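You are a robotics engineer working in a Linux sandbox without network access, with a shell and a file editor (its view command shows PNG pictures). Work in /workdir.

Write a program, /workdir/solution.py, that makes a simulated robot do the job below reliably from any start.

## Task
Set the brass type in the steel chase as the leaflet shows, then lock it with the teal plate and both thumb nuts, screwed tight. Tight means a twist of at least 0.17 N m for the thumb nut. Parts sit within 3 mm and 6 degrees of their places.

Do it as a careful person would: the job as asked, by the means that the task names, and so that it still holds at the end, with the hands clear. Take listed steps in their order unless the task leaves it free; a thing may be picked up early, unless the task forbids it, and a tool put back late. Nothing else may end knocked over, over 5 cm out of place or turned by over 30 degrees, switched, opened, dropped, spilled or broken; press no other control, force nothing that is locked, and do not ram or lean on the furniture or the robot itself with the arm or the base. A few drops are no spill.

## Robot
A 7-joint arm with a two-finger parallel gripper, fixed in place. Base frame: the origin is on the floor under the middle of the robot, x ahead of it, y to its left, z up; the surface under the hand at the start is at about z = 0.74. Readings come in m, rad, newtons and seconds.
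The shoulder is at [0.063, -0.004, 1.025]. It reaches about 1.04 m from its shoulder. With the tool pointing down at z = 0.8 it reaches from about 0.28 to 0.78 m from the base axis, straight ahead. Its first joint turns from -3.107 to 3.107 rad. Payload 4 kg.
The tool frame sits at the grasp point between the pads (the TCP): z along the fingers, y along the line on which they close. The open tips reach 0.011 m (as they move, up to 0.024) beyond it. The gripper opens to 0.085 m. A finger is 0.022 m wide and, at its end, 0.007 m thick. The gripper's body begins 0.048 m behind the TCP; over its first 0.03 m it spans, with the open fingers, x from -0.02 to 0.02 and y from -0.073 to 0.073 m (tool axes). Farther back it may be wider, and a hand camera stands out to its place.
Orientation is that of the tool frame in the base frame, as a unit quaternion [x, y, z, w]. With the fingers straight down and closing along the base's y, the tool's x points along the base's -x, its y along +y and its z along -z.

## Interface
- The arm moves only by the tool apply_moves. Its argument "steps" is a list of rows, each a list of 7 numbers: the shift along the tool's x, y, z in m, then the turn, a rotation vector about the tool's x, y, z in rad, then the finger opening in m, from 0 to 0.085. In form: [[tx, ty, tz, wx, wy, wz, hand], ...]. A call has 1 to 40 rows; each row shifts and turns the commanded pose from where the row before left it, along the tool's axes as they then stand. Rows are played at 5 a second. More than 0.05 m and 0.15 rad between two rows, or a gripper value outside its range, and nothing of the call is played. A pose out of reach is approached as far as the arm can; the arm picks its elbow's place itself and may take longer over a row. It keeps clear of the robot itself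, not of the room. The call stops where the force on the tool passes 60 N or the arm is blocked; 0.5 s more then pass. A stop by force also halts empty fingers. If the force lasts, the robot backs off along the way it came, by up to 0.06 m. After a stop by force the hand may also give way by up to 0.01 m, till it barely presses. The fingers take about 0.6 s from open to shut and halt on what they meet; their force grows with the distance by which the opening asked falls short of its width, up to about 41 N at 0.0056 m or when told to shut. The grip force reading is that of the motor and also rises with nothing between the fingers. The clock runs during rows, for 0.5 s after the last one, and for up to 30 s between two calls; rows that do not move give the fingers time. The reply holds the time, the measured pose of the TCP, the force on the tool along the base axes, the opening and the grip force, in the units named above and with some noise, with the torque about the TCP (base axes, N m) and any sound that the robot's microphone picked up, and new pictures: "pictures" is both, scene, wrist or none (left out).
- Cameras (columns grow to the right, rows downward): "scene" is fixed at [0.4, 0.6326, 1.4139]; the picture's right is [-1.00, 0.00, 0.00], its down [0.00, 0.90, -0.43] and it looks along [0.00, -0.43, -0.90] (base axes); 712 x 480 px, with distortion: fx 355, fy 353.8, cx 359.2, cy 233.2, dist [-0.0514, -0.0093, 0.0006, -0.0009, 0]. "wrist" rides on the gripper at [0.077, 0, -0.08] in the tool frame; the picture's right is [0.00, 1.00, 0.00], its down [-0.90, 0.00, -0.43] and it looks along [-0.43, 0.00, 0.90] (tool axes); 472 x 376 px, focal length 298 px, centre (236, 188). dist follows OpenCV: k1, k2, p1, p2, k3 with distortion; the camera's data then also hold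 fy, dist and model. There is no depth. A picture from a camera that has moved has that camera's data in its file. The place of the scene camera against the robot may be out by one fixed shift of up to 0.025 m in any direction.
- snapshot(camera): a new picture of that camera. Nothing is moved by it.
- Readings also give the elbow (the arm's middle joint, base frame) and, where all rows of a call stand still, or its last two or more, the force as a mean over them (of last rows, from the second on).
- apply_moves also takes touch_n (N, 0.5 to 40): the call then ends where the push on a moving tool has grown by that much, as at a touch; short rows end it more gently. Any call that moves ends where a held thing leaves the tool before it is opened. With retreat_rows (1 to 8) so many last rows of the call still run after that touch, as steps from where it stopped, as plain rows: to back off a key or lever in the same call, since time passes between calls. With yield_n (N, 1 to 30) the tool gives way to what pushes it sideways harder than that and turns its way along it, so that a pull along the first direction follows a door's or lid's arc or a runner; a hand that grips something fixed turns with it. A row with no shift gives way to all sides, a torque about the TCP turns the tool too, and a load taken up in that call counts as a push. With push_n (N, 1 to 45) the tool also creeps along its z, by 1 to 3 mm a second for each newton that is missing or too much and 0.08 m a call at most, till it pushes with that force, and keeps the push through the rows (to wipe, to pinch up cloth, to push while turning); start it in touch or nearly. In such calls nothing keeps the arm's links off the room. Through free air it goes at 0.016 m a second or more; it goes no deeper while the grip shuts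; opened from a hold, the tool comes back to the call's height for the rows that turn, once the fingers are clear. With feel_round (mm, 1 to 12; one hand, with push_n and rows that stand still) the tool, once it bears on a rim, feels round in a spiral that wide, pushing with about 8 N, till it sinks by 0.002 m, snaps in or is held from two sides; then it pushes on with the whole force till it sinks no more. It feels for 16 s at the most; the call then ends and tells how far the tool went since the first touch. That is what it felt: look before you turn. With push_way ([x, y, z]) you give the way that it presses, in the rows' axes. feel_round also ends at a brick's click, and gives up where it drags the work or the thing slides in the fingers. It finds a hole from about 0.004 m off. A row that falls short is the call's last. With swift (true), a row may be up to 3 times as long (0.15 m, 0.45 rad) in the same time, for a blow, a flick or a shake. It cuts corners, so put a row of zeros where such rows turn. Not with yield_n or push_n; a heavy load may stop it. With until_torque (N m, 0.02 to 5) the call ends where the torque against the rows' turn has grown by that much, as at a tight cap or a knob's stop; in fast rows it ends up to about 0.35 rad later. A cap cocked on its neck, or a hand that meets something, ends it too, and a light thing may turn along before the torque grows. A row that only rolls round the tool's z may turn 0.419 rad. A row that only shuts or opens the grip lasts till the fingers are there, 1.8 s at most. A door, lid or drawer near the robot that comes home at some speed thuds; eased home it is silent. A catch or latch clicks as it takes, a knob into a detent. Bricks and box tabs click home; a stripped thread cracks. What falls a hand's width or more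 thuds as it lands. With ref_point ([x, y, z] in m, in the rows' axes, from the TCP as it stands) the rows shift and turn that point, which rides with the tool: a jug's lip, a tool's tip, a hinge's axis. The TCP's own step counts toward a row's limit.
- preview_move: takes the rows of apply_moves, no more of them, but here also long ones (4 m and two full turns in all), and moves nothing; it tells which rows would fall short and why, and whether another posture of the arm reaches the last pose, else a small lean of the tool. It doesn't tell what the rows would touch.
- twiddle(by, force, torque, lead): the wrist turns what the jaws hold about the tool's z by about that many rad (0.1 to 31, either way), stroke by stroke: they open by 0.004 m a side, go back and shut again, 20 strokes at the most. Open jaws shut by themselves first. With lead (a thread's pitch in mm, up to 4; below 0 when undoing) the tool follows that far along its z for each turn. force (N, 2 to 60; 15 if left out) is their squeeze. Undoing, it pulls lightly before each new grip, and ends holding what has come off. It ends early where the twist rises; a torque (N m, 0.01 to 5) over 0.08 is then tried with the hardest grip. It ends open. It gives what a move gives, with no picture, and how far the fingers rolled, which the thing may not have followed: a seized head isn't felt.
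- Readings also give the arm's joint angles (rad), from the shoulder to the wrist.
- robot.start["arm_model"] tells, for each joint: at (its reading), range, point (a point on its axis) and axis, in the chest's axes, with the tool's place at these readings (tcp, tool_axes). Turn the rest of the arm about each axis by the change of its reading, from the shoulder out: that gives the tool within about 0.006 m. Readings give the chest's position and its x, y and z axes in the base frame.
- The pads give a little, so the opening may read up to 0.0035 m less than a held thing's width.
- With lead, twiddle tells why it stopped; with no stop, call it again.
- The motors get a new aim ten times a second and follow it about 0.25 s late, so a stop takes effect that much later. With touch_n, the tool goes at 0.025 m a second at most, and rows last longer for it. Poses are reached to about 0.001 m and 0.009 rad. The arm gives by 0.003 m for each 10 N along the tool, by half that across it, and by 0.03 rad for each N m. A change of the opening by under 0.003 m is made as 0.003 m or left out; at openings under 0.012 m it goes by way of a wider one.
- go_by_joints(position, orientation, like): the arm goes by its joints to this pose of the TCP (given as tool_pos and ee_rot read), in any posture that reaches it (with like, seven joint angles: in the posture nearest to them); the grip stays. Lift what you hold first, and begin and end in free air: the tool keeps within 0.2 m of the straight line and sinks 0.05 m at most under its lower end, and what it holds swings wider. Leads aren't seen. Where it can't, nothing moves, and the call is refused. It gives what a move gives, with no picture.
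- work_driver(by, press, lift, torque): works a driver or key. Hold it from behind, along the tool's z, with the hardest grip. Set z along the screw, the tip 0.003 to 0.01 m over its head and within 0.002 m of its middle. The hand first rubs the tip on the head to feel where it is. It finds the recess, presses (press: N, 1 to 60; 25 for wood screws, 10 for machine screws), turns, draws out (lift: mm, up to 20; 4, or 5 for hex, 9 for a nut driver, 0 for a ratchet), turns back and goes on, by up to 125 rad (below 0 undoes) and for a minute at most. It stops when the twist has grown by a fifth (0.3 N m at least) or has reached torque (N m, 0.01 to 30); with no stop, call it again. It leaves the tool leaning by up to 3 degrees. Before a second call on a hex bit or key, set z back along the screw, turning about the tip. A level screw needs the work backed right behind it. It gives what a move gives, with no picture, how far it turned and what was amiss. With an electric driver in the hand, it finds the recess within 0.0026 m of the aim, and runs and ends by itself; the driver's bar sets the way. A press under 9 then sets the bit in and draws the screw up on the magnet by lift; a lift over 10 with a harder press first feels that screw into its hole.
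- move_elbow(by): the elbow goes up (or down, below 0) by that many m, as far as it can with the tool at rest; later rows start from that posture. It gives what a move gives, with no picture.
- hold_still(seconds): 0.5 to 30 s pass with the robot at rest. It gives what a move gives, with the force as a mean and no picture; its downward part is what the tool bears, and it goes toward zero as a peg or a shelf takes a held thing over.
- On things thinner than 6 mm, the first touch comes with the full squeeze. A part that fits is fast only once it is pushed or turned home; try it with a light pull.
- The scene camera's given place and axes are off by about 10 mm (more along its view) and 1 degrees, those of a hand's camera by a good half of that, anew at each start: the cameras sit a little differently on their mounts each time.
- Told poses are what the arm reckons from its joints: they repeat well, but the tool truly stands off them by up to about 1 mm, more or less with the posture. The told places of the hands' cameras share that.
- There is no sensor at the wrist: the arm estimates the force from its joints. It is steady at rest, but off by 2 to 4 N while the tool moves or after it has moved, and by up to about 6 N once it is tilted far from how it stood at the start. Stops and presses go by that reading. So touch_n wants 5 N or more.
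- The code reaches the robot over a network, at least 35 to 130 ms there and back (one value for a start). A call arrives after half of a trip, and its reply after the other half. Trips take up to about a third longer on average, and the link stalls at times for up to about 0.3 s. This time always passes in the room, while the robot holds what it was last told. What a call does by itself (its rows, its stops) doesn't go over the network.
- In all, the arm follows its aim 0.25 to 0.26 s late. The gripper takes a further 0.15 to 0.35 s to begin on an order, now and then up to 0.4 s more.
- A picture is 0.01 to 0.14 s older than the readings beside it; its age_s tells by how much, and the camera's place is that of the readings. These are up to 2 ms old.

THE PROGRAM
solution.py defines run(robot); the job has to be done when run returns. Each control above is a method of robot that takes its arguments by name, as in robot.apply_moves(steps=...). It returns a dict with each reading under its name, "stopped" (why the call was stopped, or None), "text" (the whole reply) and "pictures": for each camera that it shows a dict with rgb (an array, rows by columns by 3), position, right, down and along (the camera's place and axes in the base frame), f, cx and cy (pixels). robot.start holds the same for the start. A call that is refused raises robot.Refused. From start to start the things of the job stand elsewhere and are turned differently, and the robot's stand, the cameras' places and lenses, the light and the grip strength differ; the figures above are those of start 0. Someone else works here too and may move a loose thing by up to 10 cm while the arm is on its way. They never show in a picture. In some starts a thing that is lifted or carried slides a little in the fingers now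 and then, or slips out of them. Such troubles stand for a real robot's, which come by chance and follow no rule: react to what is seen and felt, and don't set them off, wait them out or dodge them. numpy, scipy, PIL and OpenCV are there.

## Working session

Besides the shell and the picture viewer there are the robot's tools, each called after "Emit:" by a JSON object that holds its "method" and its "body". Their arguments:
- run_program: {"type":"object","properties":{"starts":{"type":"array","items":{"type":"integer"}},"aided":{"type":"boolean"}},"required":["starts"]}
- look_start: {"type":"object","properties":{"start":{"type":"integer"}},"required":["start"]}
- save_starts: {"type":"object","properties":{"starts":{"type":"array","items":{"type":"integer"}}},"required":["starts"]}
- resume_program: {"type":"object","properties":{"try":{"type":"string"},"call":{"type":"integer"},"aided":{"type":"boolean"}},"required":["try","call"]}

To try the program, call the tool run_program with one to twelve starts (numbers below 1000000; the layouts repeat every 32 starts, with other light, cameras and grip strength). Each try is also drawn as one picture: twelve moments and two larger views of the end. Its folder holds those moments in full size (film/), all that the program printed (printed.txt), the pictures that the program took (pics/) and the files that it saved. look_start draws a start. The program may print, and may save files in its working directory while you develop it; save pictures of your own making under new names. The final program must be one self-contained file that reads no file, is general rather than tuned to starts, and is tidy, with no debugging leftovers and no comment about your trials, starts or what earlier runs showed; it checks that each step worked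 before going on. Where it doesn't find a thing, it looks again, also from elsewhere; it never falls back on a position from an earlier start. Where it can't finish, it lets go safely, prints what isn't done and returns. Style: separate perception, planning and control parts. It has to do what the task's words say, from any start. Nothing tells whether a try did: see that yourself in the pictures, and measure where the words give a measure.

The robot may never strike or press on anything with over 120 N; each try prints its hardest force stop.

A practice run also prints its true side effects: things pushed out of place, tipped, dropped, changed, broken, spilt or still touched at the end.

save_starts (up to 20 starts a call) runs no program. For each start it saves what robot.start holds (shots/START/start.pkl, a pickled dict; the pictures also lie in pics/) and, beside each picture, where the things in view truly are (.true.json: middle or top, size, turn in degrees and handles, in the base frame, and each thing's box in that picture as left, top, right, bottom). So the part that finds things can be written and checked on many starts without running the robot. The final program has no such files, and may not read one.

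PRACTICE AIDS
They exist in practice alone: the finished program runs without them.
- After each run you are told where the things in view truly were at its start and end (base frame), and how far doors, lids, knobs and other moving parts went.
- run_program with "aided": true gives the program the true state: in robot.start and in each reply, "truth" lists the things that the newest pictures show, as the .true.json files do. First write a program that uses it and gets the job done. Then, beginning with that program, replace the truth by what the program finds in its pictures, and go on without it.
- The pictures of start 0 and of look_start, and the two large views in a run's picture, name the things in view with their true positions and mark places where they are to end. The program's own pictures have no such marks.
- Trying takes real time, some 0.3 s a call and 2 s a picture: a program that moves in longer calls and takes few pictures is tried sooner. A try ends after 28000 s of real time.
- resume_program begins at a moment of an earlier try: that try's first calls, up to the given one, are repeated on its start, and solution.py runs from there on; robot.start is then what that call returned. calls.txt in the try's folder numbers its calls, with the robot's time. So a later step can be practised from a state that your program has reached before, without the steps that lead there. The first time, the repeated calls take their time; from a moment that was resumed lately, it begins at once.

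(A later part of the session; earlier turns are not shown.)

```bash
cd /workdir; cat src/j_job.py; cat src/h_arm.py
```

```text
# =============================================================================
# The job
# =============================================================================

class GiveUp(Exception):
    """The job cannot be finished."""


def chase_guesses(arm):
    """Look over the table from high up, from ever more places. Yields the pictures and a rough pose of the chase."""
    views = []
    for reach, bearings in ((0.55, (0.5, 0.15, -0.2)), (0.45, (-0.35, 0.0, 0.35)), (0.62, (0.35, 0.0, -0.25))):
        fresh = []
        for way in bearings:
            T = viewpoint(SHOULDER * (1, 1, 0) + reach * level(way) + TABLE_Z * UP, 0.39, way + np.pi)
            if arm.move(T) if views or fresh else arm.go_by_joints(T):
                fresh.append(arm.look())
        if not fresh:
            continue
        views += fresh
        arm.camera.mount = rough_mount(views)
        for view in views:
            view.mount_at(arm.camera.mount)
        score, chase = max(map(rough_chase, fresh), key=lambda match: match[0])
        if score > 0.16:
            yield list(views), chase


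def measure_chase(arm, high_views, chase):
    """Find the leaflet, go round the chase and calibrate the camera. Returns the world and the pictures, or None."""
    middle = carry(chase, CHASE_MIDDLE)
    for aside in (-0.25, -0.08, 0.08, 0.25):
        T = plan_view(middle + (0.22, aside, 0.07), 0.36, 0.45, 0.0, arm.joints, lambda T: T[2, 3] > TABLE_Z + 0.27)
        if T is not None and arm.move(T):
            high_views.append(arm.look())
    world = World(Bench(chase, find_leaflet(high_views, TABLE_Z)))
    hand, views = Hand(arm, world), []
    for yaw, slant, distance in ((90, 0.44, 0.17), (90, 0.1, 0.24), (132, 0.35, 0.22), (180, 0.44, 0.22),
                                 (222, 0.44, 0.22), (270, 0.1, 0.22), (270, 0.44, 0.17), (320, 0.44, 0.22)):
        T = viewpoint(middle, distance, np.radians(yaw), slant)
        if reachable(T) and hand.is_free(T):
            views += hand.look_from(T)
    for _, chase in sorted(map(rough_chase, views[1::2]), key=lambda match: -match[0]):
        mount, focal = arm.camera.mount, arm.camera.focal
        chase, share = calibrate(views, high_views, chase)
        if share > 0.7:
            return World(Bench(chase, find_leaflet(high_views, chase[2, 3] - CHASE_BASE))), views
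        arm.camera.mount, arm.camera.focal = mount, focal
    hand.withdraw()
    return None


def get_bearings(arm):
    for high_views, chase in chase_guesses(arm):
        found = measure_chase(arm, high_views, chase)
        if found is not None:
            return found
    raise GiveUp("the chase was not found")


class Job:
    """Fills the places one after another: look, plan, act, check."""

    ATTEMPTS = 30

    def __init__(self, arm, world):
        self.arm, self.world = arm, world
        self.hand = Hand(arm, world)
        self.surveys, self.attempts, self.misses = 0, [0] * len(PLACES), [[] for _ in PLACES]

    def look_at(self, point, distance, slant=0.0, directions=(0.0,)):
        """Pictures of a point from those of the directions that the hand can get to."""
        views = []
        for toward in directions:
            T = plan_view(point, distance, slant, toward, self.arm.joints, self.is_free_for_view)
            if T is not None:
                views += self.hand.look_from(T)
        return views

    def look_round(self, point, distance, slant, directions):
        """As look_at, in the order that spares the last joint a long way back."""
        ordered = sorted(directions, key=lambda way: (way - bearing(point)) % (2 * np.pi))
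        return self.look_at(point, distance, slant, ordered[::-1] if self.arm.joints[6] > 0 else ordered)

    def is_free_for_view(self, T):
        return air_limits(self.world).clearance(T, hand_shapes(WIDE_OPEN)) > 3 * MM

    def sweep(self):
        """Pictures of the whole bench; each further sweep looks from another side."""
        bench, views = self.world.bench, []
        slant, toward = 0.4 * (self.surveys > 0), 2.1 * self.surveys
        self.surveys += 1
        for ahead, asides in ((0.125, np.linspace(0.36, -0.38, 6)), (0.0, np.linspace(-0.42, 0.42, 7)),
                              (-0.125, np.linspace(0.36, -0.38, 6))):
            for aside in asides:
                views += self.look_at(bench.middle + (ahead, aside, -CHASE_BASE), 0.25, slant, [toward])
        return views

    def first_survey(self, chase_views):
        world, views = self.world, self.sweep()
        seeing = [view for view in views if view.sees(world.bench.middle)]
        chase, _ = calibrate(chase_views + seeing, [view for view in views if view not in seeing], world.chase)
        world.bench = Bench(chase, world.bench.leaflet)
        self.arm.camera.table_colour = table_colour(views)
        world.bench.find_boards(views)
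        world.update(views)

    def search(self, point):
        """Look anew at all that lies within a hand's breadth of a point."""
        spot = np.array([*point[:2], self.world.bench.table])
        views = self.look_round(spot, 0.27, 0.4, bearing(spot) + np.radians((45, 135, 225, 315)))
        if len(views) > 1:
            self.world.update(views, spot, 0.13)

    def examine(self, part):
        """Look closely at a part from several sides. Returns the loose part that lies there now, or None."""
        if part.known:
            slant, directions = 0.6, bearing(part.p) + np.radians((65, 180, 295))
        else:
            flat = squared_to(part.T, UP)
            side = flat[:3, abs(flat[2, :3]).argmin()]
            slant, directions = 0.85, np.arctan2(side[1], side[0]) + np.radians((0, 90, 180, 270))
        views = self.look_round(part.p, 0.14 + 0.7 * max(part.kind.size), slant, directions)
        if len(views) < 2:
            raise Mishap(f"there is no clear look at the {part.kind.name}", part.p)
        self.world.update(views, part.p, 0.04)
        return self.world.part_at(part.p, 0.02)

    def rearrange(self, part, place):
        """Turn or shift a part, or else one of its neighbours, or else push it to where it can be gripped."""
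        hand, world = self.hand, self.world
        move = plan_rearranging(part, place, world)
        if move is None:
            part, move = plan_clearing(part, world) or (part, None)
        if move is not None:
            hand.take(part, move[0])
            return hand.put_down(move[1])
        stroke = plan_shoving(part, world)
        if stroke is None:
            world.setbacks.append(part.T)
            raise Mishap(f"there is no way to take the {part.kind.name}", part.p)
        hand.shove(*stroke)
        self.search(part.p + (stroke[1] - stroke[0])[:3, 3] / 2)

    def fit(self, part, grasp, number):
        """Take a part to its place."""
        hand, world = self.hand, self.world
        place = PLACES[number][1]
        hand.take(part, grasp)
        world.doubted.add(number)
        if number in NUTS:
            hand.screw_on(place)
        elif number == PLATE:
            hand.lay_plate(place)
        else:
            hand.set_type(place)
            world.check_place(number, [self.arm.look()])

    def tighten(self, number):
        """Tighten a nut that stands on its stud, and see that it has gone down; else take it off again."""
        hand, world = self.hand, self.world
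        tight = hand.tighten(world.started[number], PLACES[number][1])
        self.examine(world.in_place(number))
        if number not in world.started:
            raise Mishap("the nut has left its stud", world.in_place(number).p)
        nut = world.started.pop(number)
        if tight and world.sits_in(nut, number):
            return world.filled.add(number)
        world.doubted.add(number)
        hand.unscrew(nut)
        raise Mishap("the nut did not run down its stud")

    def advance(self, number):
        """Do one thing toward filling a place."""
        world = self.world
        kind, place = PLACES[number]
        if number in world.doubted:
            self.examine(world.in_place(number))
            return world.doubted.discard(number)
        if number in world.started:
            return self.tighten(number)
        thought = in_the_way(number, world) or choose_part(kind, world, self.misses[number])
        if thought is None:
            if self.surveys > 4:
                raise GiveUp(f"no {kind.name} was found")
            return world.update(self.sweep())
        part = self.examine(thought)
        if number in world.filled or number in world.started:
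            return
        if part is None:
            raise Mishap(f"the {thought.kind.name} is not where it was seen", thought.p)
        if part.known and part.kind is not kind:
            self.misses[number].append(part.p)
            is_plain = part.flat and part.uprightness == 1 and not world.bench.is_on_chase(part.p)
            if part is in_the_way(number, world) or thought.known and not is_plain:
                self.rearrange(part, next(T for other, T in PLACES if other is part.kind))
            return
        grasp = plan_fitting(part, place, world, surroundings(world, part))
        if grasp is not None and world.setbacks_near(grasp.goal) < 2:
            self.fit(part, grasp, number)
        else:
            self.rearrange(part, place)

    def empty_hand(self):
        """Stand down whatever the hand still holds."""
        hand, world = self.hand, self.world
        for _ in range(4):
            if hand.held is None:
                return
            end = plan_standing_down(hand.held, hand.grasp, self.arm.T, world)
            try:
                hand.put_down(end)
            except Mishap as mishap:
                print("Trouble:", mishap)
                if mishap.point is None:
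                    world.setbacks.append(end.T)
                if hand.held is None:
                    self.search(self.arm.T[:3, 3])
        if hand.held is not None:
            raise GiveUp("a part could not be put down")

    def recover(self, mishap):
        print("Trouble:", mishap)
        self.empty_hand()
        if mishap.point is not None:
            self.search(mishap.point)

    def fill(self, count):
        """Fill the first so many places, in their order."""
        while self.world.open_places() and self.world.open_places()[0] < count:
            number = self.world.open_places()[0]
            self.attempts[number] += 1
            if self.attempts[number] > self.ATTEMPTS:
                raise GiveUp(f"the {PLACES[number][0].name} would not go into its place")
            try:
                self.advance(number)
            except Mishap as mishap:
                self.recover(mishap)

    def work(self):
        """Set the type, look it over once more, and lock it."""
        self.fill(PLATE)
        self.search(self.world.bench.middle)
        self.fill(len(PLACES))

    def finish(self):
        """Let go of anything that is still held, clear the work and say what is not done."""
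        hand = self.hand
        with contextlib.suppress(Mishap):
            if hand.held is not None:
                hand.creep(shift(z=self.world.bench.table - self.arm.T[2, 3]) @ self.arm.T)
                hand.let_go(8 * MM)
        with contextlib.suppress(Mishap):
            hand.withdraw()
        missing = [PLACES[number][0].name for number in self.world.open_places()]
        print("Not in place: " + ", ".join(missing) if missing else "The type is set and locked.")


def run(robot):
    arm = Arm(robot)
    try:
        world, chase_views = get_bearings(arm)
    except (GiveUp, Mishap) as trouble:
        return print("Nothing is done:", trouble)
    job = Job(arm, world)
    try:
        job.first_survey(chase_views)
        job.work()
    except (GiveUp, robot.Refused) as trouble:
        print("Giving up:", trouble)
    finally:
        job.finish()


# =============================================================================
# Control: the arm
# =============================================================================

class Arm:
    """Straight moves, guarded pushes, the grip and the wrist camera."""

    def __init__(self, robot):
        self.robot = robot
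        self.camera = Camera(robot.start["pictures"]["wrist"])
        self.aim = WIDE_OPEN
        self.note(robot.start)

    def note(self, reply):
        self.reply = reply
        self.T = pose(Rotation.from_quat(reply["ee_rot"]).as_matrix(), reply["tool_pos"])
        self.opening = reply["opening"]
        self.joints = np.array(reply["joint angles"])

    def call(self, control, **arguments):
        """Use one of the robot's controls. Returns whether it ran to its end."""
        try:
            self.note(control(**arguments))
        except self.robot.Refused:
            return False
        return not self.reply["stopped"] and not any("out of reach" in key for key in self.reply)

    def play(self, steps, rest=0, **options):
        """Play steps in the tool's frame. Returns whether all of them ran."""
        rows = [[*map(float, step), self.aim] for step in steps] + [[0.0] * 6 + [self.aim]] * rest
        return all(self.call(self.robot.apply_moves, steps=rows[k:k + 40], **options) for k in range(0, len(rows), 40))

    def follow(self, poses, **options):
        links = [inverse(a) @ b for a, b in zip([self.T] + poses, poses)]
        return self.play([(*T[:3, 3], *turn_vector(T[:3, :3])) for T in links], **options)

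    def move(self, *goals, step=0.045, **options):
        """Go through the goals on straight lines."""
        poses = [self.T]
        for goal in goals:
            poses += straight_path(poses[-1], goal, step)
        return self.follow(poses[1:], **options)

    def push(self, vector, step=MM, **options):
        """Shift the commanded pose by a vector in base axes, slowly."""
        n = max(1, int(np.ceil(np.linalg.norm(vector) / step)))
        return self.play([(*(self.T[:3, :3].T @ vector / n), 0, 0, 0)] * n, **options)

    def grip(self, opening, rest=3):
        self.aim = float(np.clip(opening, 0, WIDE_OPEN))
        self.play([], rest=rest)

    def twiddle(self, angle, pitch, torque):
        """Turn a nut between the fingers, on or off. Returns whether the twist reached the torque."""
        self.note(self.robot.twiddle(by=angle, lead=float(np.copysign(pitch, angle)), torque=torque))
        self.aim = self.opening
        return "torque asked for" in (self.reply["stopped"] or "")

    def raise_elbow(self):
        self.call(self.robot.move_elbow, by=0.1)

    def is_twisted(self):
        """Whether the arm has strayed far from the posture that the planner reckons with."""
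        meant = joint_angles(self.T)
        return abs(self.joints[2]) > 1.0 or meant is not None and abs(meant - self.joints).max() > 1.4

    def go_by_joints(self, T):
        return self.call(self.robot.go_by_joints, position=T[:3, 3].tolist(), like=joint_angles(T).tolist(),
                         orientation=Rotation.from_matrix(T[:3, :3]).as_quat().tolist())

    def look(self):
        self.play([], rest=1, pictures="wrist")
        return View(self.reply, self.camera)
```

```bash
cd /workdir; cat src/i_hand.py; cat dev/t77.py; cat dev/t76.py; cat dev/x_pluck.py; cat dev/x_stress.py; cat dev/lib.py
```

```text
# =============================================================================
# Control: handling parts
# =============================================================================

ENTRY_GAP = 2.5 * MM
THREAD_PITCH = 1.0

# A nut is tight at 0.17 N m. It has to take one of the proof torques, which come down for a weak grip that
# slips on it, and is then given the last torque as far as the grip allows.
PROOF_TORQUES, LAST_TORQUE = (0.23, 0.23, 0.23, 0.21, 0.2, 0.19), 0.33
NUT_OPENING = 0.038

# How far a held part may have moved, in the tool's axes: without and with a turn between the pads.
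HOLD_SLACKS = np.array([(0.7 * MM, 0.2 * MM, 3 * MM, 0.003, 0.003, 0.003),
                        (2 * MM, 0.2 * MM, 1.5 * MM, 0.005, 0.06, 0.005)])


class Mishap(Exception):
    """A step did not work. Round point, if one is given, things may no longer lie as they were seen."""

    def __init__(self, what, point=None):
        super().__init__(what)
        self.point = point


class Hand:
    """The arm at work on the bench. held is the part between the fingers, in the tool's frame."""

    def __init__(self, arm, world):
        self.arm, self.world = arm, world
        self.held, self.grasp, self.width = None, None, 0.0
        self.early_touch, self.missed = 0.0, []

    @property
    def shapes(self):
        return hand_shapes(round(max(self.arm.aim, self.arm.opening), 3), self.held)

    def above(self, T):
        return lifted(T, self.shapes, self.world)

    def is_free(self, T):
        return air_limits(self.world).clearance(T, self.shapes) > 3 * MM

    def check_grip(self, went_well=True):
        """Raise a Mishap if the held part has left the fingers."""
        arm = self.arm
        if self.held and not went_well:
            arm.play([], rest=2)
        if self.held and arm.opening < arm.aim + 2.5 * MM:
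            name, self.held = self.held.kind.name, None
            raise Mishap(f"the {name} slipped out of the fingers", arm.T[:3, 3])

    def check(self, went_well, doing):
        """Raise a Mishap if the held part has left the fingers or the arm was stopped."""
        self.check_grip(went_well)
        if not went_well:
            raise Mishap(f"the arm was stopped while {doing}")

    def rise(self):
        top = self.above(self.arm.T)
        if top[2, 3] > self.arm.T[2, 3] + 2 * MM:
            self.check(self.arm.move(top, step=0.015), "rising")

    def keep_posture(self):
        """Bring the elbow back up if it has wandered, and untwist the arm high over the table."""
        arm, bench = self.arm, self.world.bench
        if abs(arm.joints[2]) > 0.4:
            arm.raise_elbow()
        if arm.is_twisted():
            hub = hub_pose(bench.middle, 0.42, bench.table + 0.25)
            self.check_grip(arm.move(shift(z=0.04) @ arm.T))
            for start in (pose(arm.T[:3, :3], hub[:3, 3]), hub, shift(z=0.1) @ hub):
                self.check_grip(arm.move(start))
                if arm.T[2, 3] > bench.table + 0.16 and arm.go_by_joints(hub):
                    break
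        self.check_grip()

    def travel(self, goal, opening=None):
        """Go through the air to a pose, and open or shut empty jaws on the way."""
        self.rise()
        self.keep_posture()
        if opening is not None:
            self.arm.aim = opening
        route = plan_route(self.arm.T, goal, self.shapes, self.world, self.held is not None)
        if route is None:
            raise Mishap("there is no free way")
        self.check(self.arm.move(*route, step=0.03 if self.held else 0.045), "travelling")

    def look_from(self, T):
        """A list with the picture from this pose, or an empty one if the hand does not get there."""
        try:
            self.travel(T, WIDE_OPEN)
        except Mishap:
            return []
        return [self.arm.look()]

    def withdraw(self):
        """Lift the hand well clear of the table."""
        bench = self.world.bench
        self.rise()
        self.travel(hub_pose(bench.middle, 0.42, bench.table + 0.25))

    def creep(self, goal, touch=12.0):
        """Go straight to a pose near things. Returns whether nothing was in the way."""
        went_well = self.arm.move(goal, step=0.005, touch_n=touch)
        self.check_grip()
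        return went_well

    def steady(self, goal, slack=0.3 * MM):
        """Take out what the last move left of its error."""
        for _ in range(2):
            if distance_across(self.arm.T[:3, 3], goal[:3, 3]) > slack:
                self.check(self.arm.move(goal, rest=1), "lining up")

    def let_go(self, spare):
        self.held = None
        self.arm.grip(self.width + spare)

    def hover_over(self, part, grasp):
        """Stand over a grasp and check in a picture that the part is there. Returns the grasp on it as seen.

        A part that was missed from here before, and then found again, is hidden by glare rather than gone.
        """
        world = self.world
        start = pose(p=0.02 * approach(grasp.goal)) @ grasp.goal
        self.travel(lifted(start, hand_shapes(grasp.opening), world), grasp.opening)
        slack = levelly(2 * MM, 0.1) if part.flat else levelly(MM, 0.02)
        seen = confirm(grasp.part, [self.arm.look()], world.bench, world.parts(part), slack)
        if seen is None and all(distance_across(part.p, point) > 5 * MM for point in self.missed):
            self.missed.append(part.p)
            raise Mishap(f"the {part.kind.name} is not where it was seen", part.p)
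        return grasp.on(seen or grasp.part)

    def take(self, part, grasp):
        arm, name = self.arm, part.kind.name
        grasp = self.hover_over(part, grasp)
        self.world.setbacks.append(grasp.goal)
        if not self.creep(grasp.goal):
            raise Mishap(f"the fingers met something on their way to the {name}", part.p)
        arm.grip(grasp.width - 8 * MM)
        slack = (2.5 if grasp.part.known else 4.7) * MM
        if not -slack < arm.opening - grasp.width < slack + grasp.excess:
            arm.grip(grasp.opening)
            raise Mishap(f"the fingers did not shut on the {name}", part.p)
        T = squared_to(inverse(arm.T) @ grasp.part.T, np.array([0.0, 1.0, 0.0]))
        T[1, 3] = 0.0
        self.held, self.grasp, self.width, self.early_touch = grasp.part.at(T), grasp, arm.opening, 0.0
        self.world.loose.remove(part)
        if not self.creep(pose(p=0.015 * approach(arm.T)) @ arm.T, touch=25):
            self.let_go(grasp.spare)
            raise Mishap(f"the {name} is stuck", part.p)
        self.rise()
        self.world.setbacks.pop()

    def put_down(self, end):
        """Stand the held part where end lies. If it touches equally early on two spots, it hangs that much lower."""
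        goal = end.T @ inverse(self.held.T)
        self.travel(self.above(goal))
        self.creep(shift(z=-2 * MM) @ goal)
        early = self.arm.T[2, 3] - goal[2, 3]
        if early > 0.012 and abs(early - self.early_touch) > 3 * MM:
            self.early_touch = early
            self.world.setbacks.append(end.T)
            raise Mishap(f"the spot for the {end.kind.name} is not free", end.p)
        self.let_go(self.grasp.spare)
        self.world.loose.append(end)
        self.rise()

    def shove(self, start, end, opening):
        """Push a part along with the finger tips."""
        self.world.setbacks.append(start)
        self.travel(self.above(start), opening)
        if self.creep(start):
            self.creep(end, touch=15)
            back = start[:3, 3] - end[:3, 3]
            self.arm.push(3 * MM * back / np.linalg.norm(back))
        self.rise()

    def bring(self, place):
        """Hold the part over its place, and see how it sits in the fingers and where the chase stands."""
        world = self.world
        self.travel(self.above(shift(z=0.012) @ world.chase @ place @ inverse(self.held.T)))
        view = self.arm.look()
        self.check_grip()
        expected = self.held.at(view.tool @ self.held.T)
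        seen, tipped = [confirm(expected, [view], world.bench, [], slack, view.tool[:3, :3]) for slack in HOLD_SLACKS]
        if seen is not None:
            self.held = seen.at(inverse(view.tool) @ seen.T)
        if seen is None or tipped is None or not holds_well(self.held, inverse(view.tool) @ tipped.T, self.grasp):
            raise Mishap(f"the {expected.kind.name} has slid in the fingers")
        if not world.refit_chase([view], levelly(1.5 * MM, 0.02), [seen]):
            raise Mishap("the chase is not as it was seen", world.bench.middle)

    def over_place(self, place, height, gap=0.0):
        """The tool pose that holds the part at a height over its place and a gap short of it."""
        return self.world.chase @ shift(gap, 0, height) @ place @ inverse(self.held.T)

    def height_over(self, place):
        return self.arm.T[2, 3] - self.over_place(place, 0.0)[2, 3]

    def push_home(self, stroke):
        """Push along the channel, then ease off so that the row does not spring back when it is let go."""
        arm, way = self.arm, -self.world.chase[:3, 0]
        start = arm.T[:3, 3]
        self.check(arm.push(stroke * way, rest=1), "pushing home")
        strain = stroke - (arm.T[:3, 3] - start) @ way
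        if strain > 0.6 * MM:
            arm.push((0.3 * MM - strain) * way)

    def set_type(self, place):
        """Lower a die or spacer into its channel and push it home."""
        arm = self.arm
        self.bring(shift(x=ENTRY_GAP) @ place)
        mouth = self.over_place(place, RAIL_HEIGHT + 2.5 * MM, ENTRY_GAP)
        if not self.creep(mouth):
            raise Mishap("something is in the way in the chase", carry(self.world.chase, place[:3, 3]))
        self.steady(mouth, 0.4 * MM)
        arm.push(-5.5 * MM * UP, step=2 * MM, rest=1)
        for aside in (1, -2, 3, -4):
            if self.height_over(place) > RAIL_HEIGHT - 1.2 * MM:
                arm.push(aside * MM * self.world.chase[:3, 1], rest=1)
        self.check_grip()
        if self.height_over(place) > RAIL_HEIGHT - 1.2 * MM:
            raise Mishap("the part does not enter its channel", carry(self.world.chase, place[:3, 3]))
        self.creep(self.over_place(place, -MM, ENTRY_GAP), touch=15)
        self.push_home(ENTRY_GAP + 1.5 * MM)
        self.let_go(5.5 * MM)
        self.rise()

    def find_studs(self, place, rim):
        """Lower the held plate or nut onto the studs, whose tops it meets at a height over its place."""
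        self.bring(place)
        goal = self.over_place(place, rim + 1.5 * MM)
        if not self.creep(goal):
            raise Mishap("something lies on the studs", goal[:3, 3])
        self.steady(goal)
        self.arm.play([], rest=10, push_n=6, feel_round=2.5)
        self.check_grip()
        if self.height_over(place) > rim - 1.2 * MM:
            raise Mishap(f"the {self.held.kind.name} did not go onto the thread")

    def lay_plate(self, place):
        """Start the plate on the studs, let it slide down and press it onto the chase's floor."""
        arm, world = self.arm, self.world
        self.find_studs(place, STUD_HEIGHT)
        self.let_go(8 * MM)
        self.rise()
        opening = 0.035
        R = arm.T[:3, :3] @ rot_z(np.pi / 2)
        top = carry(world.chase, (STUD_X, 0, PLATE_SIZE[2] + tip_reach(opening)))
        press = max((pose(R, top), pose(R @ rot_z(np.pi), top)), key=joint_room)
        self.travel(self.above(shift(z=0.02) @ press), opening)
        self.creep(shift(z=-2 * MM) @ press)
        seated = arm.T[2, 3] < press[2, 3] + 1.5 * MM
        self.rise()
        if not seated:
            raise Mishap("the plate does not go down", top)

    def over_stud(self, seat, height):
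        """The tool pose, turned as it is now, whose fingers hold a nut that stands a height over its seat."""
        R = rot_z(lean_and_yaw(self.arm.T[:3, :3])[1]) @ DOWN
        return pose(R, seat + (height - NUT_HEIGHT / 2 + NUT_HOLD + tip_reach(2 * NUT_RADIUS)) * UP)

    def run_down(self, seat):
        """Turn the nut between the open fingers. Returns whether it took a proof torque."""
        for torque in PROOF_TORQUES:
            self.check(self.arm.move(self.over_stud(seat, 2.5 * MM), rest=1), "lining up")
            if self.arm.twiddle(4 * np.pi, THREAD_PITCH, torque):
                return True
        return False

    def screw_on(self, place):
        """Start the held nut on its stud and run it down."""
        self.find_studs(place, STUD_HEIGHT - PLATE_SIZE[2])
        if self.height_over(place) < 1.5 * MM:
            self.held, self.grasp = self.held.turned_over(), self.grasp.turned_over()
            raise Mishap("the nut is upside down: it slides over the thread")
        seat = np.append(carry(self.arm.T, self.held.p)[:2], (self.world.chase @ place)[2, 3])
        self.held = None
        self.arm.twiddle(2 * np.pi, THREAD_PITCH, PROOF_TORQUES[0])
        self.run_down(seat)
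        self.rise()

    def reach_round(self, nut):
        """Lower the open fingers round a nut that stands on its stud."""
        goal = pose(hub_pose(nut.p, 0, 0)[:3, :3], self.over_stud(nut.p, 2.5 * MM)[:3, 3])
        self.travel(lifted(goal, hand_shapes(NUT_OPENING), self.world), NUT_OPENING)
        if not self.creep(goal):
            raise Mishap("the fingers met something on their way to the nut", nut.p)

    def tighten(self, nut, place):
        """Turn a nut that is on its stud already. Returns whether it took a proof torque."""
        self.reach_round(nut)
        tight = self.run_down(np.append(nut.p[:2], (self.world.chase @ place)[2, 3]))
        if tight:
            self.arm.twiddle(1.0, THREAD_PITCH, LAST_TORQUE)
        self.rise()
        return tight

    def unscrew(self, nut):
        """Take a nut off its stud and hold it."""
        arm = self.arm
        self.reach_round(nut)
        for _ in range(6):
            arm.twiddle(-4 * np.pi, THREAD_PITCH, 1.4 * LAST_TORQUE)
            if arm.opening < 2 * NUT_RADIUS + 2 * MM:
                break
        else:
            raise Mishap("the nut does not come off", nut.p)
        arm.grip(2 * NUT_RADIUS - 8 * MM)
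        self.grasp = Grasp(nut, (NUT_HOLD - NUT_HEIGHT / 2) * UP, DOWN, 2 * NUT_RADIUS)
        self.held, self.width = nut.at(inverse(self.grasp.tool)), arm.opening
        if not self.creep(shift(z=0.015) @ arm.T, touch=15):
            self.let_go(0.012)
            raise Mishap("the nut does not come off", nut.p)
from lib import *
def supports(spacer,views,bench,others,slack):
    evidence, covers = [Evidence(view, bench) for view in views], covers_near(spacer, others, bench)
    def support(guess):
        seen, share = guess.fit(views, slack, covers=covers, reaches=(6, 4, 3, 2))
        return share,agreement_of(seen, evidence, covers)
    G=[np.eye(4)]+[pose(rot_x(a),(1*MM,0,3.5*MM)) for a in (-.5,.5,np.pi/4)]
    return np.array([support(spacer.at(spacer.T@g)) for g in G])
res=[]
for run in sys.argv[1:]:
    L,S=load_run(run); ks=sorted(S)
    groups=[];cur=[]
    for i,r in enumerate(L):
        if r['tag'] in('examine','search'): cur.append(i)
        elif r['tag']!='raise_elbow' and cur: groups.append(cur); cur=[]
        if i in S and cur: groups.append(cur); cur=[]
    for g in groups:
        if g[0]<ks[0]: continue
        w,cam=state_at(S,g[0]); V=views_in(L,cam,g[0],g[-1])
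        for n in (0,6,7,13):
            home=w.in_place(n); seeing=[v for v in V if v.sees(home.p)]
            if len(seeing)<2 or np.mean([distance_across(v.on_level(cam.centre,.76),home.p) for v in V])>.13: continue
            tr=[t for v in g for t in L[v].get('truth') or [] if 'spacer' in t['name'] and distance_across(t['centre'],home.p)<.004]
            if not tr: continue
            t=tr[-1]; others=[p for p in w.fitted() if not p.is_double_of(home)]
            s=supports(home,seeing,w.bench,others,freely(MM,.015)); tot=s.sum(1)
            res.append((min(t['tilt']%90,90-t['tilt']%90),tot[1:].max()-tot[0],run[-7:],g[0],n,len(seeing),s[0].round(2),s[1+tot[1:].argmax()].round(2)))
ok=[r for r in res if r[0]<8]; bad=[r for r in res if r[0]>=8]
print(len(ok),len(bad)); 
for r in sorted(ok,key=lambda r:-r[1])[:5]: print('ok ',r)
for r in sorted(bad,key=lambda r:r[1])[:10]: print('bad',r)
print(np.percentile([r[1] for r in ok],(5,50,95)),np.percentile([r[1] for r in bad],(5,50,95)) if bad else '')
from lib import *
L,S=load_run('027_start53')
for k in (605,630,696,760,783):
    w,cam=state_at(S,k); P=w.part_at(np.array([.56,.121,0]),.012)
    if P is None: continue
    m=plan_rearranging(P,PLACES[11][1],w); g=m[0]
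    print(k,P.kind.name,(inverse(w.chase)@P.T)[:3].round(2).tolist(),'close',g.goal[:3,1],'tips z',(g.goal[2,3]-tip_reach(.02)).round(4),g.width,g.excess,g.spare)
rows(L,617,620); rows(L,642,644); rows(L,771,773)
L,S=load_run('027_start59'); ks=sorted(S); k=ks[-1]; w,cam=state_at(S,k); V=views_in(L,cam,ks[-2],k)
for p in w.loose: print(p.kind.name,p.known,p.flat,carry(inverse(w.chase),p.p),np.degrees(p.tilt).round(),np.degrees(heading(inverse(w.chase)@p.T)).round())
print(w.filled)
cv2.imwrite('/tmp/v.png',np.hstack([crop(v,(.555,.12,.76),.06,330,1.3)[0] for v in V[:4]]))
def x(robot):
    job=restore(robot,'/workdir/runs/023_start50',498); MAXM[0]=4; w=job.world
    try: job.fill(9)
    except GiveUp as e: print(e)
    job.finish()
run=guarded(x)
RND=[None]; DROP=[None]; DONE=set(); MAXM[0]=30; Job.ATTEMPTS=16
_fit=Job.fit
def _f(s,part,grasp,number):
    p=.3 if number<PLATE else .65
    if number not in DONE and RND[0].random()<p: DROP[0]=int(RND[0].integers(0,5))
    DONE.add(number)
    try: return _fit(s,part,grasp,number)
    finally: DROP[0]=None
Job.fit=_f
_move=Arm.move
def _m(s,*goals,step=.045,**o):
    if DROP[0] is None or TAG[0]!='bring' or step!=.03: return _move(s,*goals,step=step,**o)
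    poses=[s.T]
    for g in goals: poses+=straight_path(poses[-1],g,step)
    links=[inverse(a)@b for a,b in zip(poses,poses[1:])]
    rows=[[*map(float,T[:3,3]),*map(float,turn_vector(T[:3,:3])),s.aim] for T in links]+[[0.]*6+[s.aim] for _ in range(2)]
    far=[np.linalg.norm(T[:3,3]-poses[-1][:3,3]) for T in poses[1:]]
    k=next(i for i,d in enumerate(far) if d<=DROP[0]*.025+1e-6)
    for r in rows[k:]: r[6]=min(.085,s.aim+.016)
    dv(' FORCED DROP',DROP[0]); DROP[0]=None
    cut=max(0,len(rows)-40)
    if cut: s.call(s.robot.apply_moves,steps=rows[:cut])
    s.call(s.robot.apply_moves,steps=rows[cut:]); s.grip(s.aim,4)
    return True
Arm.move=_m
def x(robot):
    RND[0]=np.random.default_rng(int(abs(robot.start['tool_pos'][0])*1e4+robot.start['pictures']['wrist']['rgb'].sum()%1000)); _run(robot)
run=guarded(x)
"""Load the pieces of src/ into one namespace for offline work."""
import glob, pickle, sys, time, os
sys.path.insert(0,'/workdir/dev')
for _f in sorted(glob.glob('/workdir/src/[a-z]_*.py')): exec(compile(open(_f).read(),_f,'exec'),globals())
from mont import mont
np.set_printoptions(precision=3,suppress=True,linewidth=200)
def replies(run): return pickle.load(open(f'/workdir/runs/{run}/log.pkl','rb'))
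def views_of(run,cam=None):
    R=[r for r in replies(run) if r.get('pictures') and 'wrist' in r['pictures']]
    cam=cam or Camera(R[0]['pictures']['wrist']); V=[]
    for r in R:
        v=View(r,cam); v.tag=r.get('tag'); v.truth=r.get('truth'); V.append(v)
    return V,cam
def crop(v,p,half=0.03,size=200,gain=1):
    p=np.array(p); c=v.project(p); r=half*v.camera.focal/((p-v.eye)@v.T[:3,2]); k=2*r/size
    A=np.array([[k,0,c[0]-r+k/2],[0,k,c[1]-r+k/2]])
    im=cv2.warpAffine(np.clip(v.rgb[...,::-1]*gain,0,255).astype(np.uint8),A,(size,size),flags=cv2.INTER_CUBIC|cv2.WARP_INVERSE_MAP)
    def pen(P,col=(0,255,0)):
        for u in (v.project(P)-A[:,2])/k:
            if abs(u).max()<5000: cv2.circle(im,(int(u[0]*16),int(u[1]*16)),5,col,-1,cv2.LINE_AA,4)
    return im,pen
def mosaic(V,xs,ys,z):
    X,Y=np.meshgrid(xs,ys); P=np.stack([X,Y,0*X+z],-1); best=np.full(X.shape,-1e9); out=np.zeros(X.shape+(3,),np.float32)
    for v in V:
        uv=v.project(P); ok=v.inside(uv)&~hidden(P.reshape(-1,3),v.eye,v.fingers(.004)).reshape(X.shape)
        sc=np.where(ok,-np.hypot(X-v.eye[0],Y-v.eye[1]),-1e10); m=sc>best; best[m]=sc[m]; out[m]=sample(v.rgb,uv)[m]
    return out[...,::-1].clip(0,255).astype(np.uint8).copy()
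def data009(s):
    M,f,C,tr=pickle.load(open('/workdir/dev/cal009.pkl','rb'))[s]; V,cam=views_of(f'009_start{s}'); cam.mount,cam.focal=M,f
    for v in V: v.mount_at(M)
    return V,cam,C,tr
S009=(0,1,9,11,15,17,18,27,45,62)
def short(n): return n.split()[1].upper() if n.startswith('letter') else {'locking plate':'plate','thumb nut':'nut'}.get(n,n.split()[0])
def bench009(s):
    V,cam,C,tr=data009(s); O=[v for v in V if v.tag in('over','tall')]; Sv=[v for v in V if v.tag=='survey']
    cam.table_colour=table_colour(Sv); B=Bench(C,find_leaflet(O,C[2,3]-CHASE_BASE)); B.find_boards(Sv)
    return V,Sv,B,tr
def show_part(part,v,size=150,gain=1.3):
    im,pen=crop(v,part.p,max(.024,max(part.kind.size)*.65),size,gain); P=carry(part.T,part.kind.edges[0])
    pen(P[~hidden(P,v.eye,[box(a,b,part.T) for a,b in part.kind.blocks()])]); return im
def compare(parts,tr,verbose=True):
    left=list(parts); out=[]
    for t in tr:
        n=short(t['name']); c=np.array(t['centre']); p=min(parts,key=lambda p:np.linalg.norm(p.p-c)); d=(p.p-c)*1000
        if np.linalg.norm(d)>10: out.append(f'MISSING {n} {c}'); continue
        if p in left: left.remove(p)
        yaw=min(abs(np.degrees(wrap(heading(T)-np.radians(t['yaw'])))) for T in p.poses() ); tl=np.degrees(p.tilt)
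        bad=(p.known and p.kind.name!=n) or (not p.known and t['tilt']<45) or np.abs(d).max()>1.7 or (t['tilt']<45 and yaw>4) or abs(tl-t['tilt'])>5
        if bad or verbose>1: out.append(f"{n}->{p.kind.name}{'' if p.known else '?'} d{d.round(1)} yaw {yaw:.0f} tilt {tl:.0f}/{t['tilt']}")
    return out,left
Part.tilt=property(lambda s:min(np.arccos(np.clip(T[2,2],-1,1)) for T in s.poses()))
def world009(s):
    B,P=pickle.load(open(f'/workdir/dev/world{s}.pkl','rb')); W=World(B)
    for n,T,k,f in P: p=Part(KINDS[n],T,0,k); p.flat=f; W.loose.append(p)
    return W
def load_run(run):
    L=replies(run); S=pickle.load(open(f'/workdir/runs/{run}/states.pkl','rb')); return L,S
def state_at(S,call):
    k=max(c for c in S if c<=call); s=pickle.loads(S[k]); cam=Camera.__new__(Camera); cam.__dict__.update(s['cam'])
    b=Bench.__new__(Bench); b.__dict__.update(s['bench']); w=World(b); w.filled=s['filled']; w.setbacks=s['setbacks']
    for n,T,kn,f,h in s['loose']: p=Part(KINDS[n],T,0,kn); p.flat,p.handled=f,h; w.loose.append(p)
    w.started={n:Part(KINDS['nut'],T) for n,T in s.get('started',{}).items()}
    return w,cam
def views_in(L,cam,a,b,base=0): return [View(r,cam) for r in L[a-base:b+1-base] if r.get('pictures') and 'wrist' in r['pictures']]
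def bgr(v,g=1): return np.clip(v.rgb[...,::-1]*g,0,255).astype(np.uint8).copy()
def rows(L,a,b):
    for i in range(a,b+1):
        r=L[i]; print(i,r['tag'],'t%.0f'%r['time_s'],np.round(np.array(r['tool_pos'])*1000,1),r['contact_force'],'o%.1f'%(r['opening']*1000),'q3 %.2f'%r['joint angles'][2],(r['stopped'] or '')[:60],{k:r[k] for k in('fingers rolled','strokes','the tool went since the first touch') if k in r} or '')
```

```bash
cd /workdir; cat src/b_shapes.py; sed -n 1,170p src/f_paths.py
```

```text
# =============================================================================
# Shapes: the parts (origin in the middle, x along the row, y glyph-up, z out of the face)
# =============================================================================

BRASS, WOOD, TEAL, FACE, GLYPH, BLACK, TABLE, MAT, RIM = range(9)
DEPTH, DIE_HEIGHT, RELIEF = 0.020, 0.023, 0.003
MAT_HEIGHT = 0.006
LEAFLET_WIDTH, LEAFLET_HEIGHT = 0.445, 0.33
PLATE_SIZE, HOLE_X, HOLE_RADIUS = (0.0538, 0.1159, 0.0098), 0.011, 0.00355
NUT_RADIUS, NUT_HEIGHT, NUT_WALL, BORE_RADIUS = 0.0121, 0.0117, 0.010, 0.0031
TURN_OVER = pose(rot_x(np.pi))


def arc(x, y, a, b, start, end, n):
    return [(x + a * np.cos(t), y + b * np.sin(t)) for t in np.radians(np.linspace(start, end, n))]


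def mirrored(half):
    return half + [(-x, y) for x, y in half[::-1] if x]


def half_turned(half):
    return half + [(-x, -y) for x, y in half]


# The width of each die and the outlines of its glyph as it looks from above, in millimetres.
GLYPHS = {
    "K": (18.4, [[(7.8, -8), (7.8, 8), (4.3, 8), (4.3, 1.3), (-3.5, 8), (-7.8, 8), (-1.2, 1.2), (-7.8, -8),
                  (-3.8, -8), (1.6, -0.8), (4.3, -3), (4.3, -8)]]),
    "N": (19.9, [half_turned([(8.4, -8), (8.4, 8), (5.4, 8), (-5.1, -2.6), (-5.1, 8)])]),
    "A": (19.7, [mirrored([(3.5, -4.7), (4.7, -8), (8.3, -8), (2.1, 8)]), [(-2.1, -1.3), (0, 4.3), (2.1, -1.3)]]),
    "H": (20.4, [mirrored([(5.3, -1.7), (5.3, -8), (8.7, -8), (8.7, 8), (5.3, 8), (5.3, 1.7)])]),
    "T": (16.3, [mirrored([(1.7, -8), (1.7, 4.7), (6.7, 4.7), (6.7, 8)])]),
    "U": (21.6, [arc(0, -1, 9.2, 7, 180, 360, 11) + [(9.2, 8), (5.8, 8)] + arc(0, -1, 5.8, 3.6, 360, 180, 9)
                 + [(-5.8, 8), (-9.2, 8)]]),
    "O": (20.8, [arc(0, 0, 8.9, 8, 0, 340, 18), arc(0, 0, 5.5, 4.8, 340, 0, 18)]),
    "Y": (18.9, [mirrored([(1.6, -8), (1.6, -1), (8.3, 8), (4.2, 8), (0, 2.3)])]),
    "heart": (15.9, [mirrored([(0, -6.3), (1.9, -3.8)] + arc(3.1, 2.6, 3.25, 4.1, -35, 150, 7) + [(0, 4)])]),
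    "leaf": (17.6, [[(0.85, -7.9)] + arc(0, 1.9, 4.55, 6.4, -79, 259, 14) + [(-0.85, -7.9)],
                    [(-0.35, -3), (0.35, -3), (0.35, 5.5), (-0.35, 5.5)]]),
    "star": (17.9, [[(r * np.cos(t), r * np.sin(t) - 0.6)
                     for r, t in zip((7.9, 3.3) * 5, np.radians(90 + 36 * np.arange(10)))]]),
    "border": (52.4, [half_turned([(23, 0), (17.9, 5.15), (13.4, 0.7), (8.9, 5.15), (4.5, 0.7), (0, 5.15),
                                   (-4.5, 0.7), (-8.9, 5.15), (-13.4, 0.7), (-17.9, 5.15)])]),
}


def face_points(low, high, step):
    """Points spread over the faces of a box, with their normals and areas."""
    low, high = np.array(low), np.array(high)
    points, normals, areas = [], [], []
    for axis, side in itertools.product(range(3), (-1, 1)):
        counts = np.where(np.arange(3) == axis, 1, np.ceil((high - low) / step)).astype(int)
        cells = (np.indices(counts).reshape(3, -1).T + 0.5) / counts
        cells[:, axis] = side > 0
        points.append(low + cells * (high - low))
        normals += [side * np.eye(3)[axis]] * len(cells)
        areas += [np.prod(np.delete(high - low, axis)) / len(cells)] * len(cells)
    return np.vstack(points), np.array(normals), np.array(areas)


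def box_lines(low, high):
    loop = [(low[0], low[1]), (high[0], low[1]), (high[0], high[1]), (low[0], high[1])]
    return loop_lines(loop, high[2]) + loop_lines(loop, low[2]) + [((*p, low[2]), (*p, high[2])) for p in loop]


def circle_lines(x, y, z, radius, n):
    radius /= np.cos(np.pi / n)
    return loop_lines(arc(x, y, radius, radius, 0, 360 - 360 / n, n), z)


class Kind:
    """The shape and look of one kind of part.

    turns are the rotations that leave it as it was; rests are the ways in which it can lie on a face,
    edge_rests those in which it can be wedged in a channel.
    """

    def __init__(self, name, size, material, glyph=None, turns=(np.eye(3),), rests=(np.eye(3),)):
        self.name, self.size, self.material = name, np.array(size), material
        self.glyph, self.turns, self.rests = glyph, turns, rests
        self.edge_rests = [rot_x(np.pi / 4) @ rest for rest in rests]
        self.half = self.size / 2
        self.body = (-self.half, self.half - RELIEF * UP * (glyph is not None))
        self.coarse_skin, self.fine_skin = [self.skin(max(self.size) ** 0.5 * k) for k in (0.036, 0.014)]
        self.edges, self.outline = [along_lines(lines, 1.2 * MM) for lines in (self.lines(), box_lines(*self.body))]

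    def skin(self, step):
        points, normals, areas = face_points(*self.body, step)
        materials = np.full(len(points), self.material)
        if self.glyph is not None:
            materials[normals[:, 2] > 0] = FACE
        return points, normals, areas, materials

    def lines(self):
        lines = box_lines(*self.blocks()[0])
        for loop in self.glyph or []:
            lines += loop_lines(np.array(loop) * MM, self.half[2])
        return lines

    def blocks(self):
        bevel = 0.2 * MM * (self.material == WOOD)
        return [(self.body[0] + bevel, self.body[1] - bevel)]


class Plate(Kind):
    def lines(self):
        return box_lines(*self.body) + [line for s in (-1, 1)
                                        for line in circle_lines(HOLE_X, s * STUD_Y, self.half[2], HOLE_RADIUS, 14)]


class Nut(Kind):
    def skin(self, step):
        points, normals, areas = face_points(self.body[0] + (NUT_HEIGHT - NUT_WALL) * UP, self.body[1], step)
        radii = np.hypot(points[:, 0], points[:, 1])
        wall = normals[:, 2] == 0
        normals[wall, :2] = points[wall, :2] / radii[wall, None]
        points[wall, :2] = normals[wall, :2] * NUT_RADIUS
        areas[wall] *= np.pi / 4
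        keep = wall | ((radii < NUT_RADIUS) & (radii > BORE_RADIUS))
        return points[keep], normals[keep], areas[keep], np.full(keep.sum(), self.material)

    def lines(self):
        return circle_lines(0, 0, self.half[2], NUT_RADIUS, 36) + circle_lines(0, 0, self.half[2], BORE_RADIUS, 14)

    def blocks(self):
        return []


def make_kinds():
    same, half_turn = np.eye(3), rot_z(np.pi)
    on_sides = (same, rot_x(np.pi), rot_x(np.pi / 2), rot_x(-np.pi / 2), rot_y(np.pi / 2), rot_y(-np.pi / 2))
    flips = (same, rot_x(np.pi), rot_y(np.pi), half_turn)
    kinds = [Kind(name, (width * MM, DEPTH, DIE_HEIGHT), BRASS, loops, rests=on_sides[:4 if name == "border" else 6])
             for name, (width, loops) in GLYPHS.items()]
    kinds += [Kind("spacer", (0.014, DEPTH, DEPTH), WOOD, turns=flips, rests=(same, rot_y(np.pi / 2))),
              Plate("plate", PLATE_SIZE, TEAL, turns=flips[:2]),
              Nut("nut", (2 * NUT_RADIUS, 2 * NUT_RADIUS, NUT_HEIGHT), BRASS,
                  turns=[rot_z(a) for a in np.radians(np.arange(0, 360, 20))])]
    kinds = {kind.name: kind for kind in kinds}
    for name in ("H", "N", "O", "border"):
        kinds[name].turns = (same, half_turn)
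    return kinds


KINDS = make_kinds()

# The forme as the leaflet sets it: each row from the closed end of its channel on.
ROWS = (("spacer", "K", "N", "A", "H", "T", "spacer"),
        ("spacer", "heart", "U", "O", "Y", "leaf", "spacer"),
        ("border", "star", "border"))


def make_places():
    """Each kind of part with its pose in the chase, in the leaflet's order."""
    places = []
    for number, row in enumerate(ROWS):
        x = 0.0
        for kind in map(KINDS.get, row):
            places.append((kind, shift(x + kind.half[0], (1 - number) * ROW_PITCH, kind.half[2])))
            x += kind.size[0]
    places.append((KINDS["plate"], shift(STUD_X - HOLE_X, 0, PLATE_SIZE[2] / 2)))
    return places + [(KINDS["nut"], shift(STUD_X, s * STUD_Y, PLATE_SIZE[2] + NUT_HEIGHT / 2)) for s in (1, -1)]


PLACES = make_places()
PLATE = sum(map(len, ROWS))
NUTS = (PLATE + 1, PLATE + 2)

# How far from its place a part may be seen: in a channel, and on the studs, which guide it sideways.
PLACE_SLACK, STUD_SLACK, PLACE_TURN = 2 * MM, np.array([3, 3, 2]) * MM, np.radians(5)


# =============================================================================
# Planning: paths and viewpoints
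# =============================================================================

# The hand and what it holds travel this high over the table, above all that lies on it.
HOVER = 0.048


class Obstacles:
    """Boxes to keep clear of."""

    def __init__(self, boxes):
        self.T, self.half = pack(boxes)

    def distances(self, points):
        """From each point to each box."""
        local = np.einsum("bji,abj->abi", self.T[:, :3, :3], points[:, None] - self.T[:, :3, 3])
        return np.linalg.norm(np.maximum(abs(local) - self.half, 0), axis=2)

    def clearances(self, T, shapes, most=0.01):
        """How far each box is from the shapes that ride on pose T, up to most."""
        poses, halves = T @ shapes[0], shapes[1]
        a, b = np.nonzero(self.distances(poses[:, :3, 3]) < np.linalg.norm(halves, axis=1)[:, None] + most)
        out = np.full(len(self.T), most)
        np.minimum.at(out, b, gaps(poses[a], halves[a], self.T[b], self.half[b]))
        return out

    def clearance(self, T, shapes):
        return self.clearances(T, shapes).min()


def air_limits(world):
    """What bounds the room in which the hand travels."""
    bench = world.bench
    return Obstacles([bench.top(HOVER - 6 * MM), *bench.walls(), *(part.box for part in world.loose)])


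@functools.lru_cache(maxsize=64)
def hand_shapes(opening, held=None):
    """The boxes of the hand and of what it holds, in the tool's frame."""
    return pack(hand_boxes(opening) + ([held.box] if held else []))


def lowest(T, shapes):
    poses = T @ shapes[0]
    return (poses[:, 2, 3] - (abs(poses[:, 2, :3]) * shapes[1]).sum(1)).min()


def lifted(T, shapes, world):
    """The pose straight above T at which the hand may travel."""
    T = shift(z=max(0.0, world.bench.table + HOVER - lowest(T, shapes))) @ T
    limits = air_limits(world)
    for rise in np.arange(0, 0.05, 0.005):
        if limits.clearance(shift(z=rise) @ T, shapes) > 5 * MM:
            return shift(z=rise) @ T
    return T


def lean_and_yaw(R):
    """Split a tool orientation into a lean about a level axis and a yaw."""
    axis = np.cross(-UP, R[:, 2])
    size = np.linalg.norm(axis)
    lean = axis / size * np.arctan2(size, -R[2, 2]) if size > 1e-9 else np.zeros(3)
    return lean, heading(turn(-lean) @ R @ DOWN)


def straight_path(start, goal, step=0.045):
    """Poses on a straight line; the hand yaws the way round that the last joint allows."""
    (lean0, yaw0), (lean1, yaw1) = lean_and_yaw(start[:3, :3]), lean_and_yaw(goal[:3, :3])
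    way = goal[:3, 3] - start[:3, 3]
    short = wrap(yaw1 - yaw0)
    for yaw in (short, short - np.copysign(2 * np.pi, short), short):
        angle = abs(yaw) + np.linalg.norm(lean1 - lean0)
        n = max(1, int(np.ceil(max(np.linalg.norm(way) / step, angle / 0.145))))
        poses = [pose(turn(lean0 + (lean1 - lean0) * t) @ rot_z(yaw0 + yaw * t) @ DOWN, start[:3, 3] + way * t)
                 for t in np.linspace(0, 1, n + 1)]
        rolls = [q[6] for q in map(joint_angles, poses) if q is not None]
        if np.all(abs(np.diff(rolls)) < np.pi):
            break
    return poses[1:]


def viewpoint(target, distance, yaw, slant=0.0, toward=None):
    """The tool pose whose camera looks at target, slanted from the vertical toward a bearing."""
    upright = rot_z(yaw) @ rot_y(np.arcsin(-CAMERA_MOUNT[0, 2])) @ DOWN
    toward = yaw if toward is None else toward
    R = turn(slant * np.array([np.sin(toward), -np.cos(toward), 0])) @ upright
    eye = np.asarray(target) - distance * R @ CAMERA_MOUNT[:3, 2]
    return pose(R, eye - R @ CAMERA_MOUNT[:3, 3])


def bearing(point):
    return np.arctan2(point[1] - SHOULDER[1], point[0] - SHOULDER[0])


def plan_view(target, distance, slant, toward, joints, is_free):
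    """A handy, free tool pose for a look at target, as near to the wished direction as can be."""
    for farther, outward in itertools.product((0, 0.04, 0.08, 0.14), (0, 0.15, 0.3, 0.45, 0.6)):
        lean = slant * level(toward) + outward * level(bearing(target))
        options = []
        for yaw in bearing(target) + np.radians(np.arange(30, 331, 30)):
            T = viewpoint(target, distance + farther, yaw, np.linalg.norm(lean), np.arctan2(lean[1], lean[0]))
            if reachable(T):
                q = joint_angles(T)
                options.append((np.linalg.norm(q - joints) + 2 * (q[3] - 1.5) ** 2 + 3 * (1 + T[2, 2]), T))
        for _, T in sorted(options, key=lambda option: option[0]):
            if is_free(T):
                return T
    return None


def hub_pose(point, reach, z):
    """The hand pointing down with all joints at ease, on the way from the robot to a point."""
    way = bearing(point)
    return pose(rot_z(way + np.pi) @ DOWN, SHOULDER * (1, 1, 0) + reach * level(way) + z * UP)


def plan_detours(start, goal, world):
    """The best few sets of waypoints that take a part round the work in the chase rather than over it."""
    work = Obstacles([(part.T, part.kind.half + UP) for part in world.fitted()])
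    x, y, _ = carry(inverse(world.chase), goal[:3, 3])
    back, end, side = -0.05, CHASE_END + 0.03, CHASE_HALF + 0.035
    posts = [(back, -side), (back, side), (end, -side), (end, side), (x + 0.02, -side), (end, y)]
    posts = carry(world.chase, np.c_[posts, np.zeros(len(posts))])

    def legs(way):
        corners = np.array([start[:3, 3], *way, goal[:3, 3]])
        return corners, np.linalg.norm(np.diff(corners[:, :2], axis=0), axis=1)

    def cost(way):
        corners, lengths = legs(way)
        points = np.linspace(corners[:-1], corners[1:], 20).reshape(-1, 3)
        nearness = np.maximum(0.035 - work.distances(points).min(1), 0).reshape(20, -1).mean(0)
        return lengths @ (1 + 400 * nearness) + 0.02 * len(way)

    def waypoints(way):
        lengths = legs(way)[1]
        poses = [line[int(share * (len(line) - 1))] for share in np.cumsum(lengths) / (lengths.sum() + 1e-9)]
        return [pose(T[:3, :3], (*post[:2], max(start[2, 3], goal[2, 3]))) for T, post in zip(poses, way)]

    line = straight_path(start, goal, 0.01)
    ways = sorted((way for count in range(4) for way in itertools.permutations(posts, count)), key=cost)
    return [waypoints(way) for way in ways[:12]]


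def plan_route(start, goal, shapes, world, carrying):
    """Waypoints of a free way between two poses in the air, or None."""
    limits = air_limits(world)
    allowed = min(0.0, limits.clearance(start, shapes) - MM)
    room = min(0.03, joint_room(start) - 0.01)
    hub = hub_pose(np.mean([start[:3, 3], goal[:3, 3]], 0), 0.46, world.bench.table + 0.17)

    def works(route):
        poses = [start]
        for waypoint in route:
            poses += straight_path(poses[-1], waypoint, 0.03)
        if any(joint_room(T) < room or joint_angles(T) is None for T in poses[1:]):
            return False
        steps = np.diff([joint_angles(T) for T in poses[1:]], axis=0)
        return np.all(abs(steps) < 0.7) and all(limits.clearance(T, shapes) > allowed for T in poses[1:])

    ways = plan_detours(start, goal, world) if carrying and world.filled else []
    for way, (rise, inward) in itertools.product(ways + [[], [hub]], ((0, 0), (0.03, 0), (0.06, 0.03), (0.12, 0.08))):
        raised = [pose(p=rise * UP - inward * level(bearing(T[:3, 3]))) @ T for T in (start, *way, goal)]
        route = (raised if rise else way) + [goal]
        if works(route):
            return route
    return None
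```

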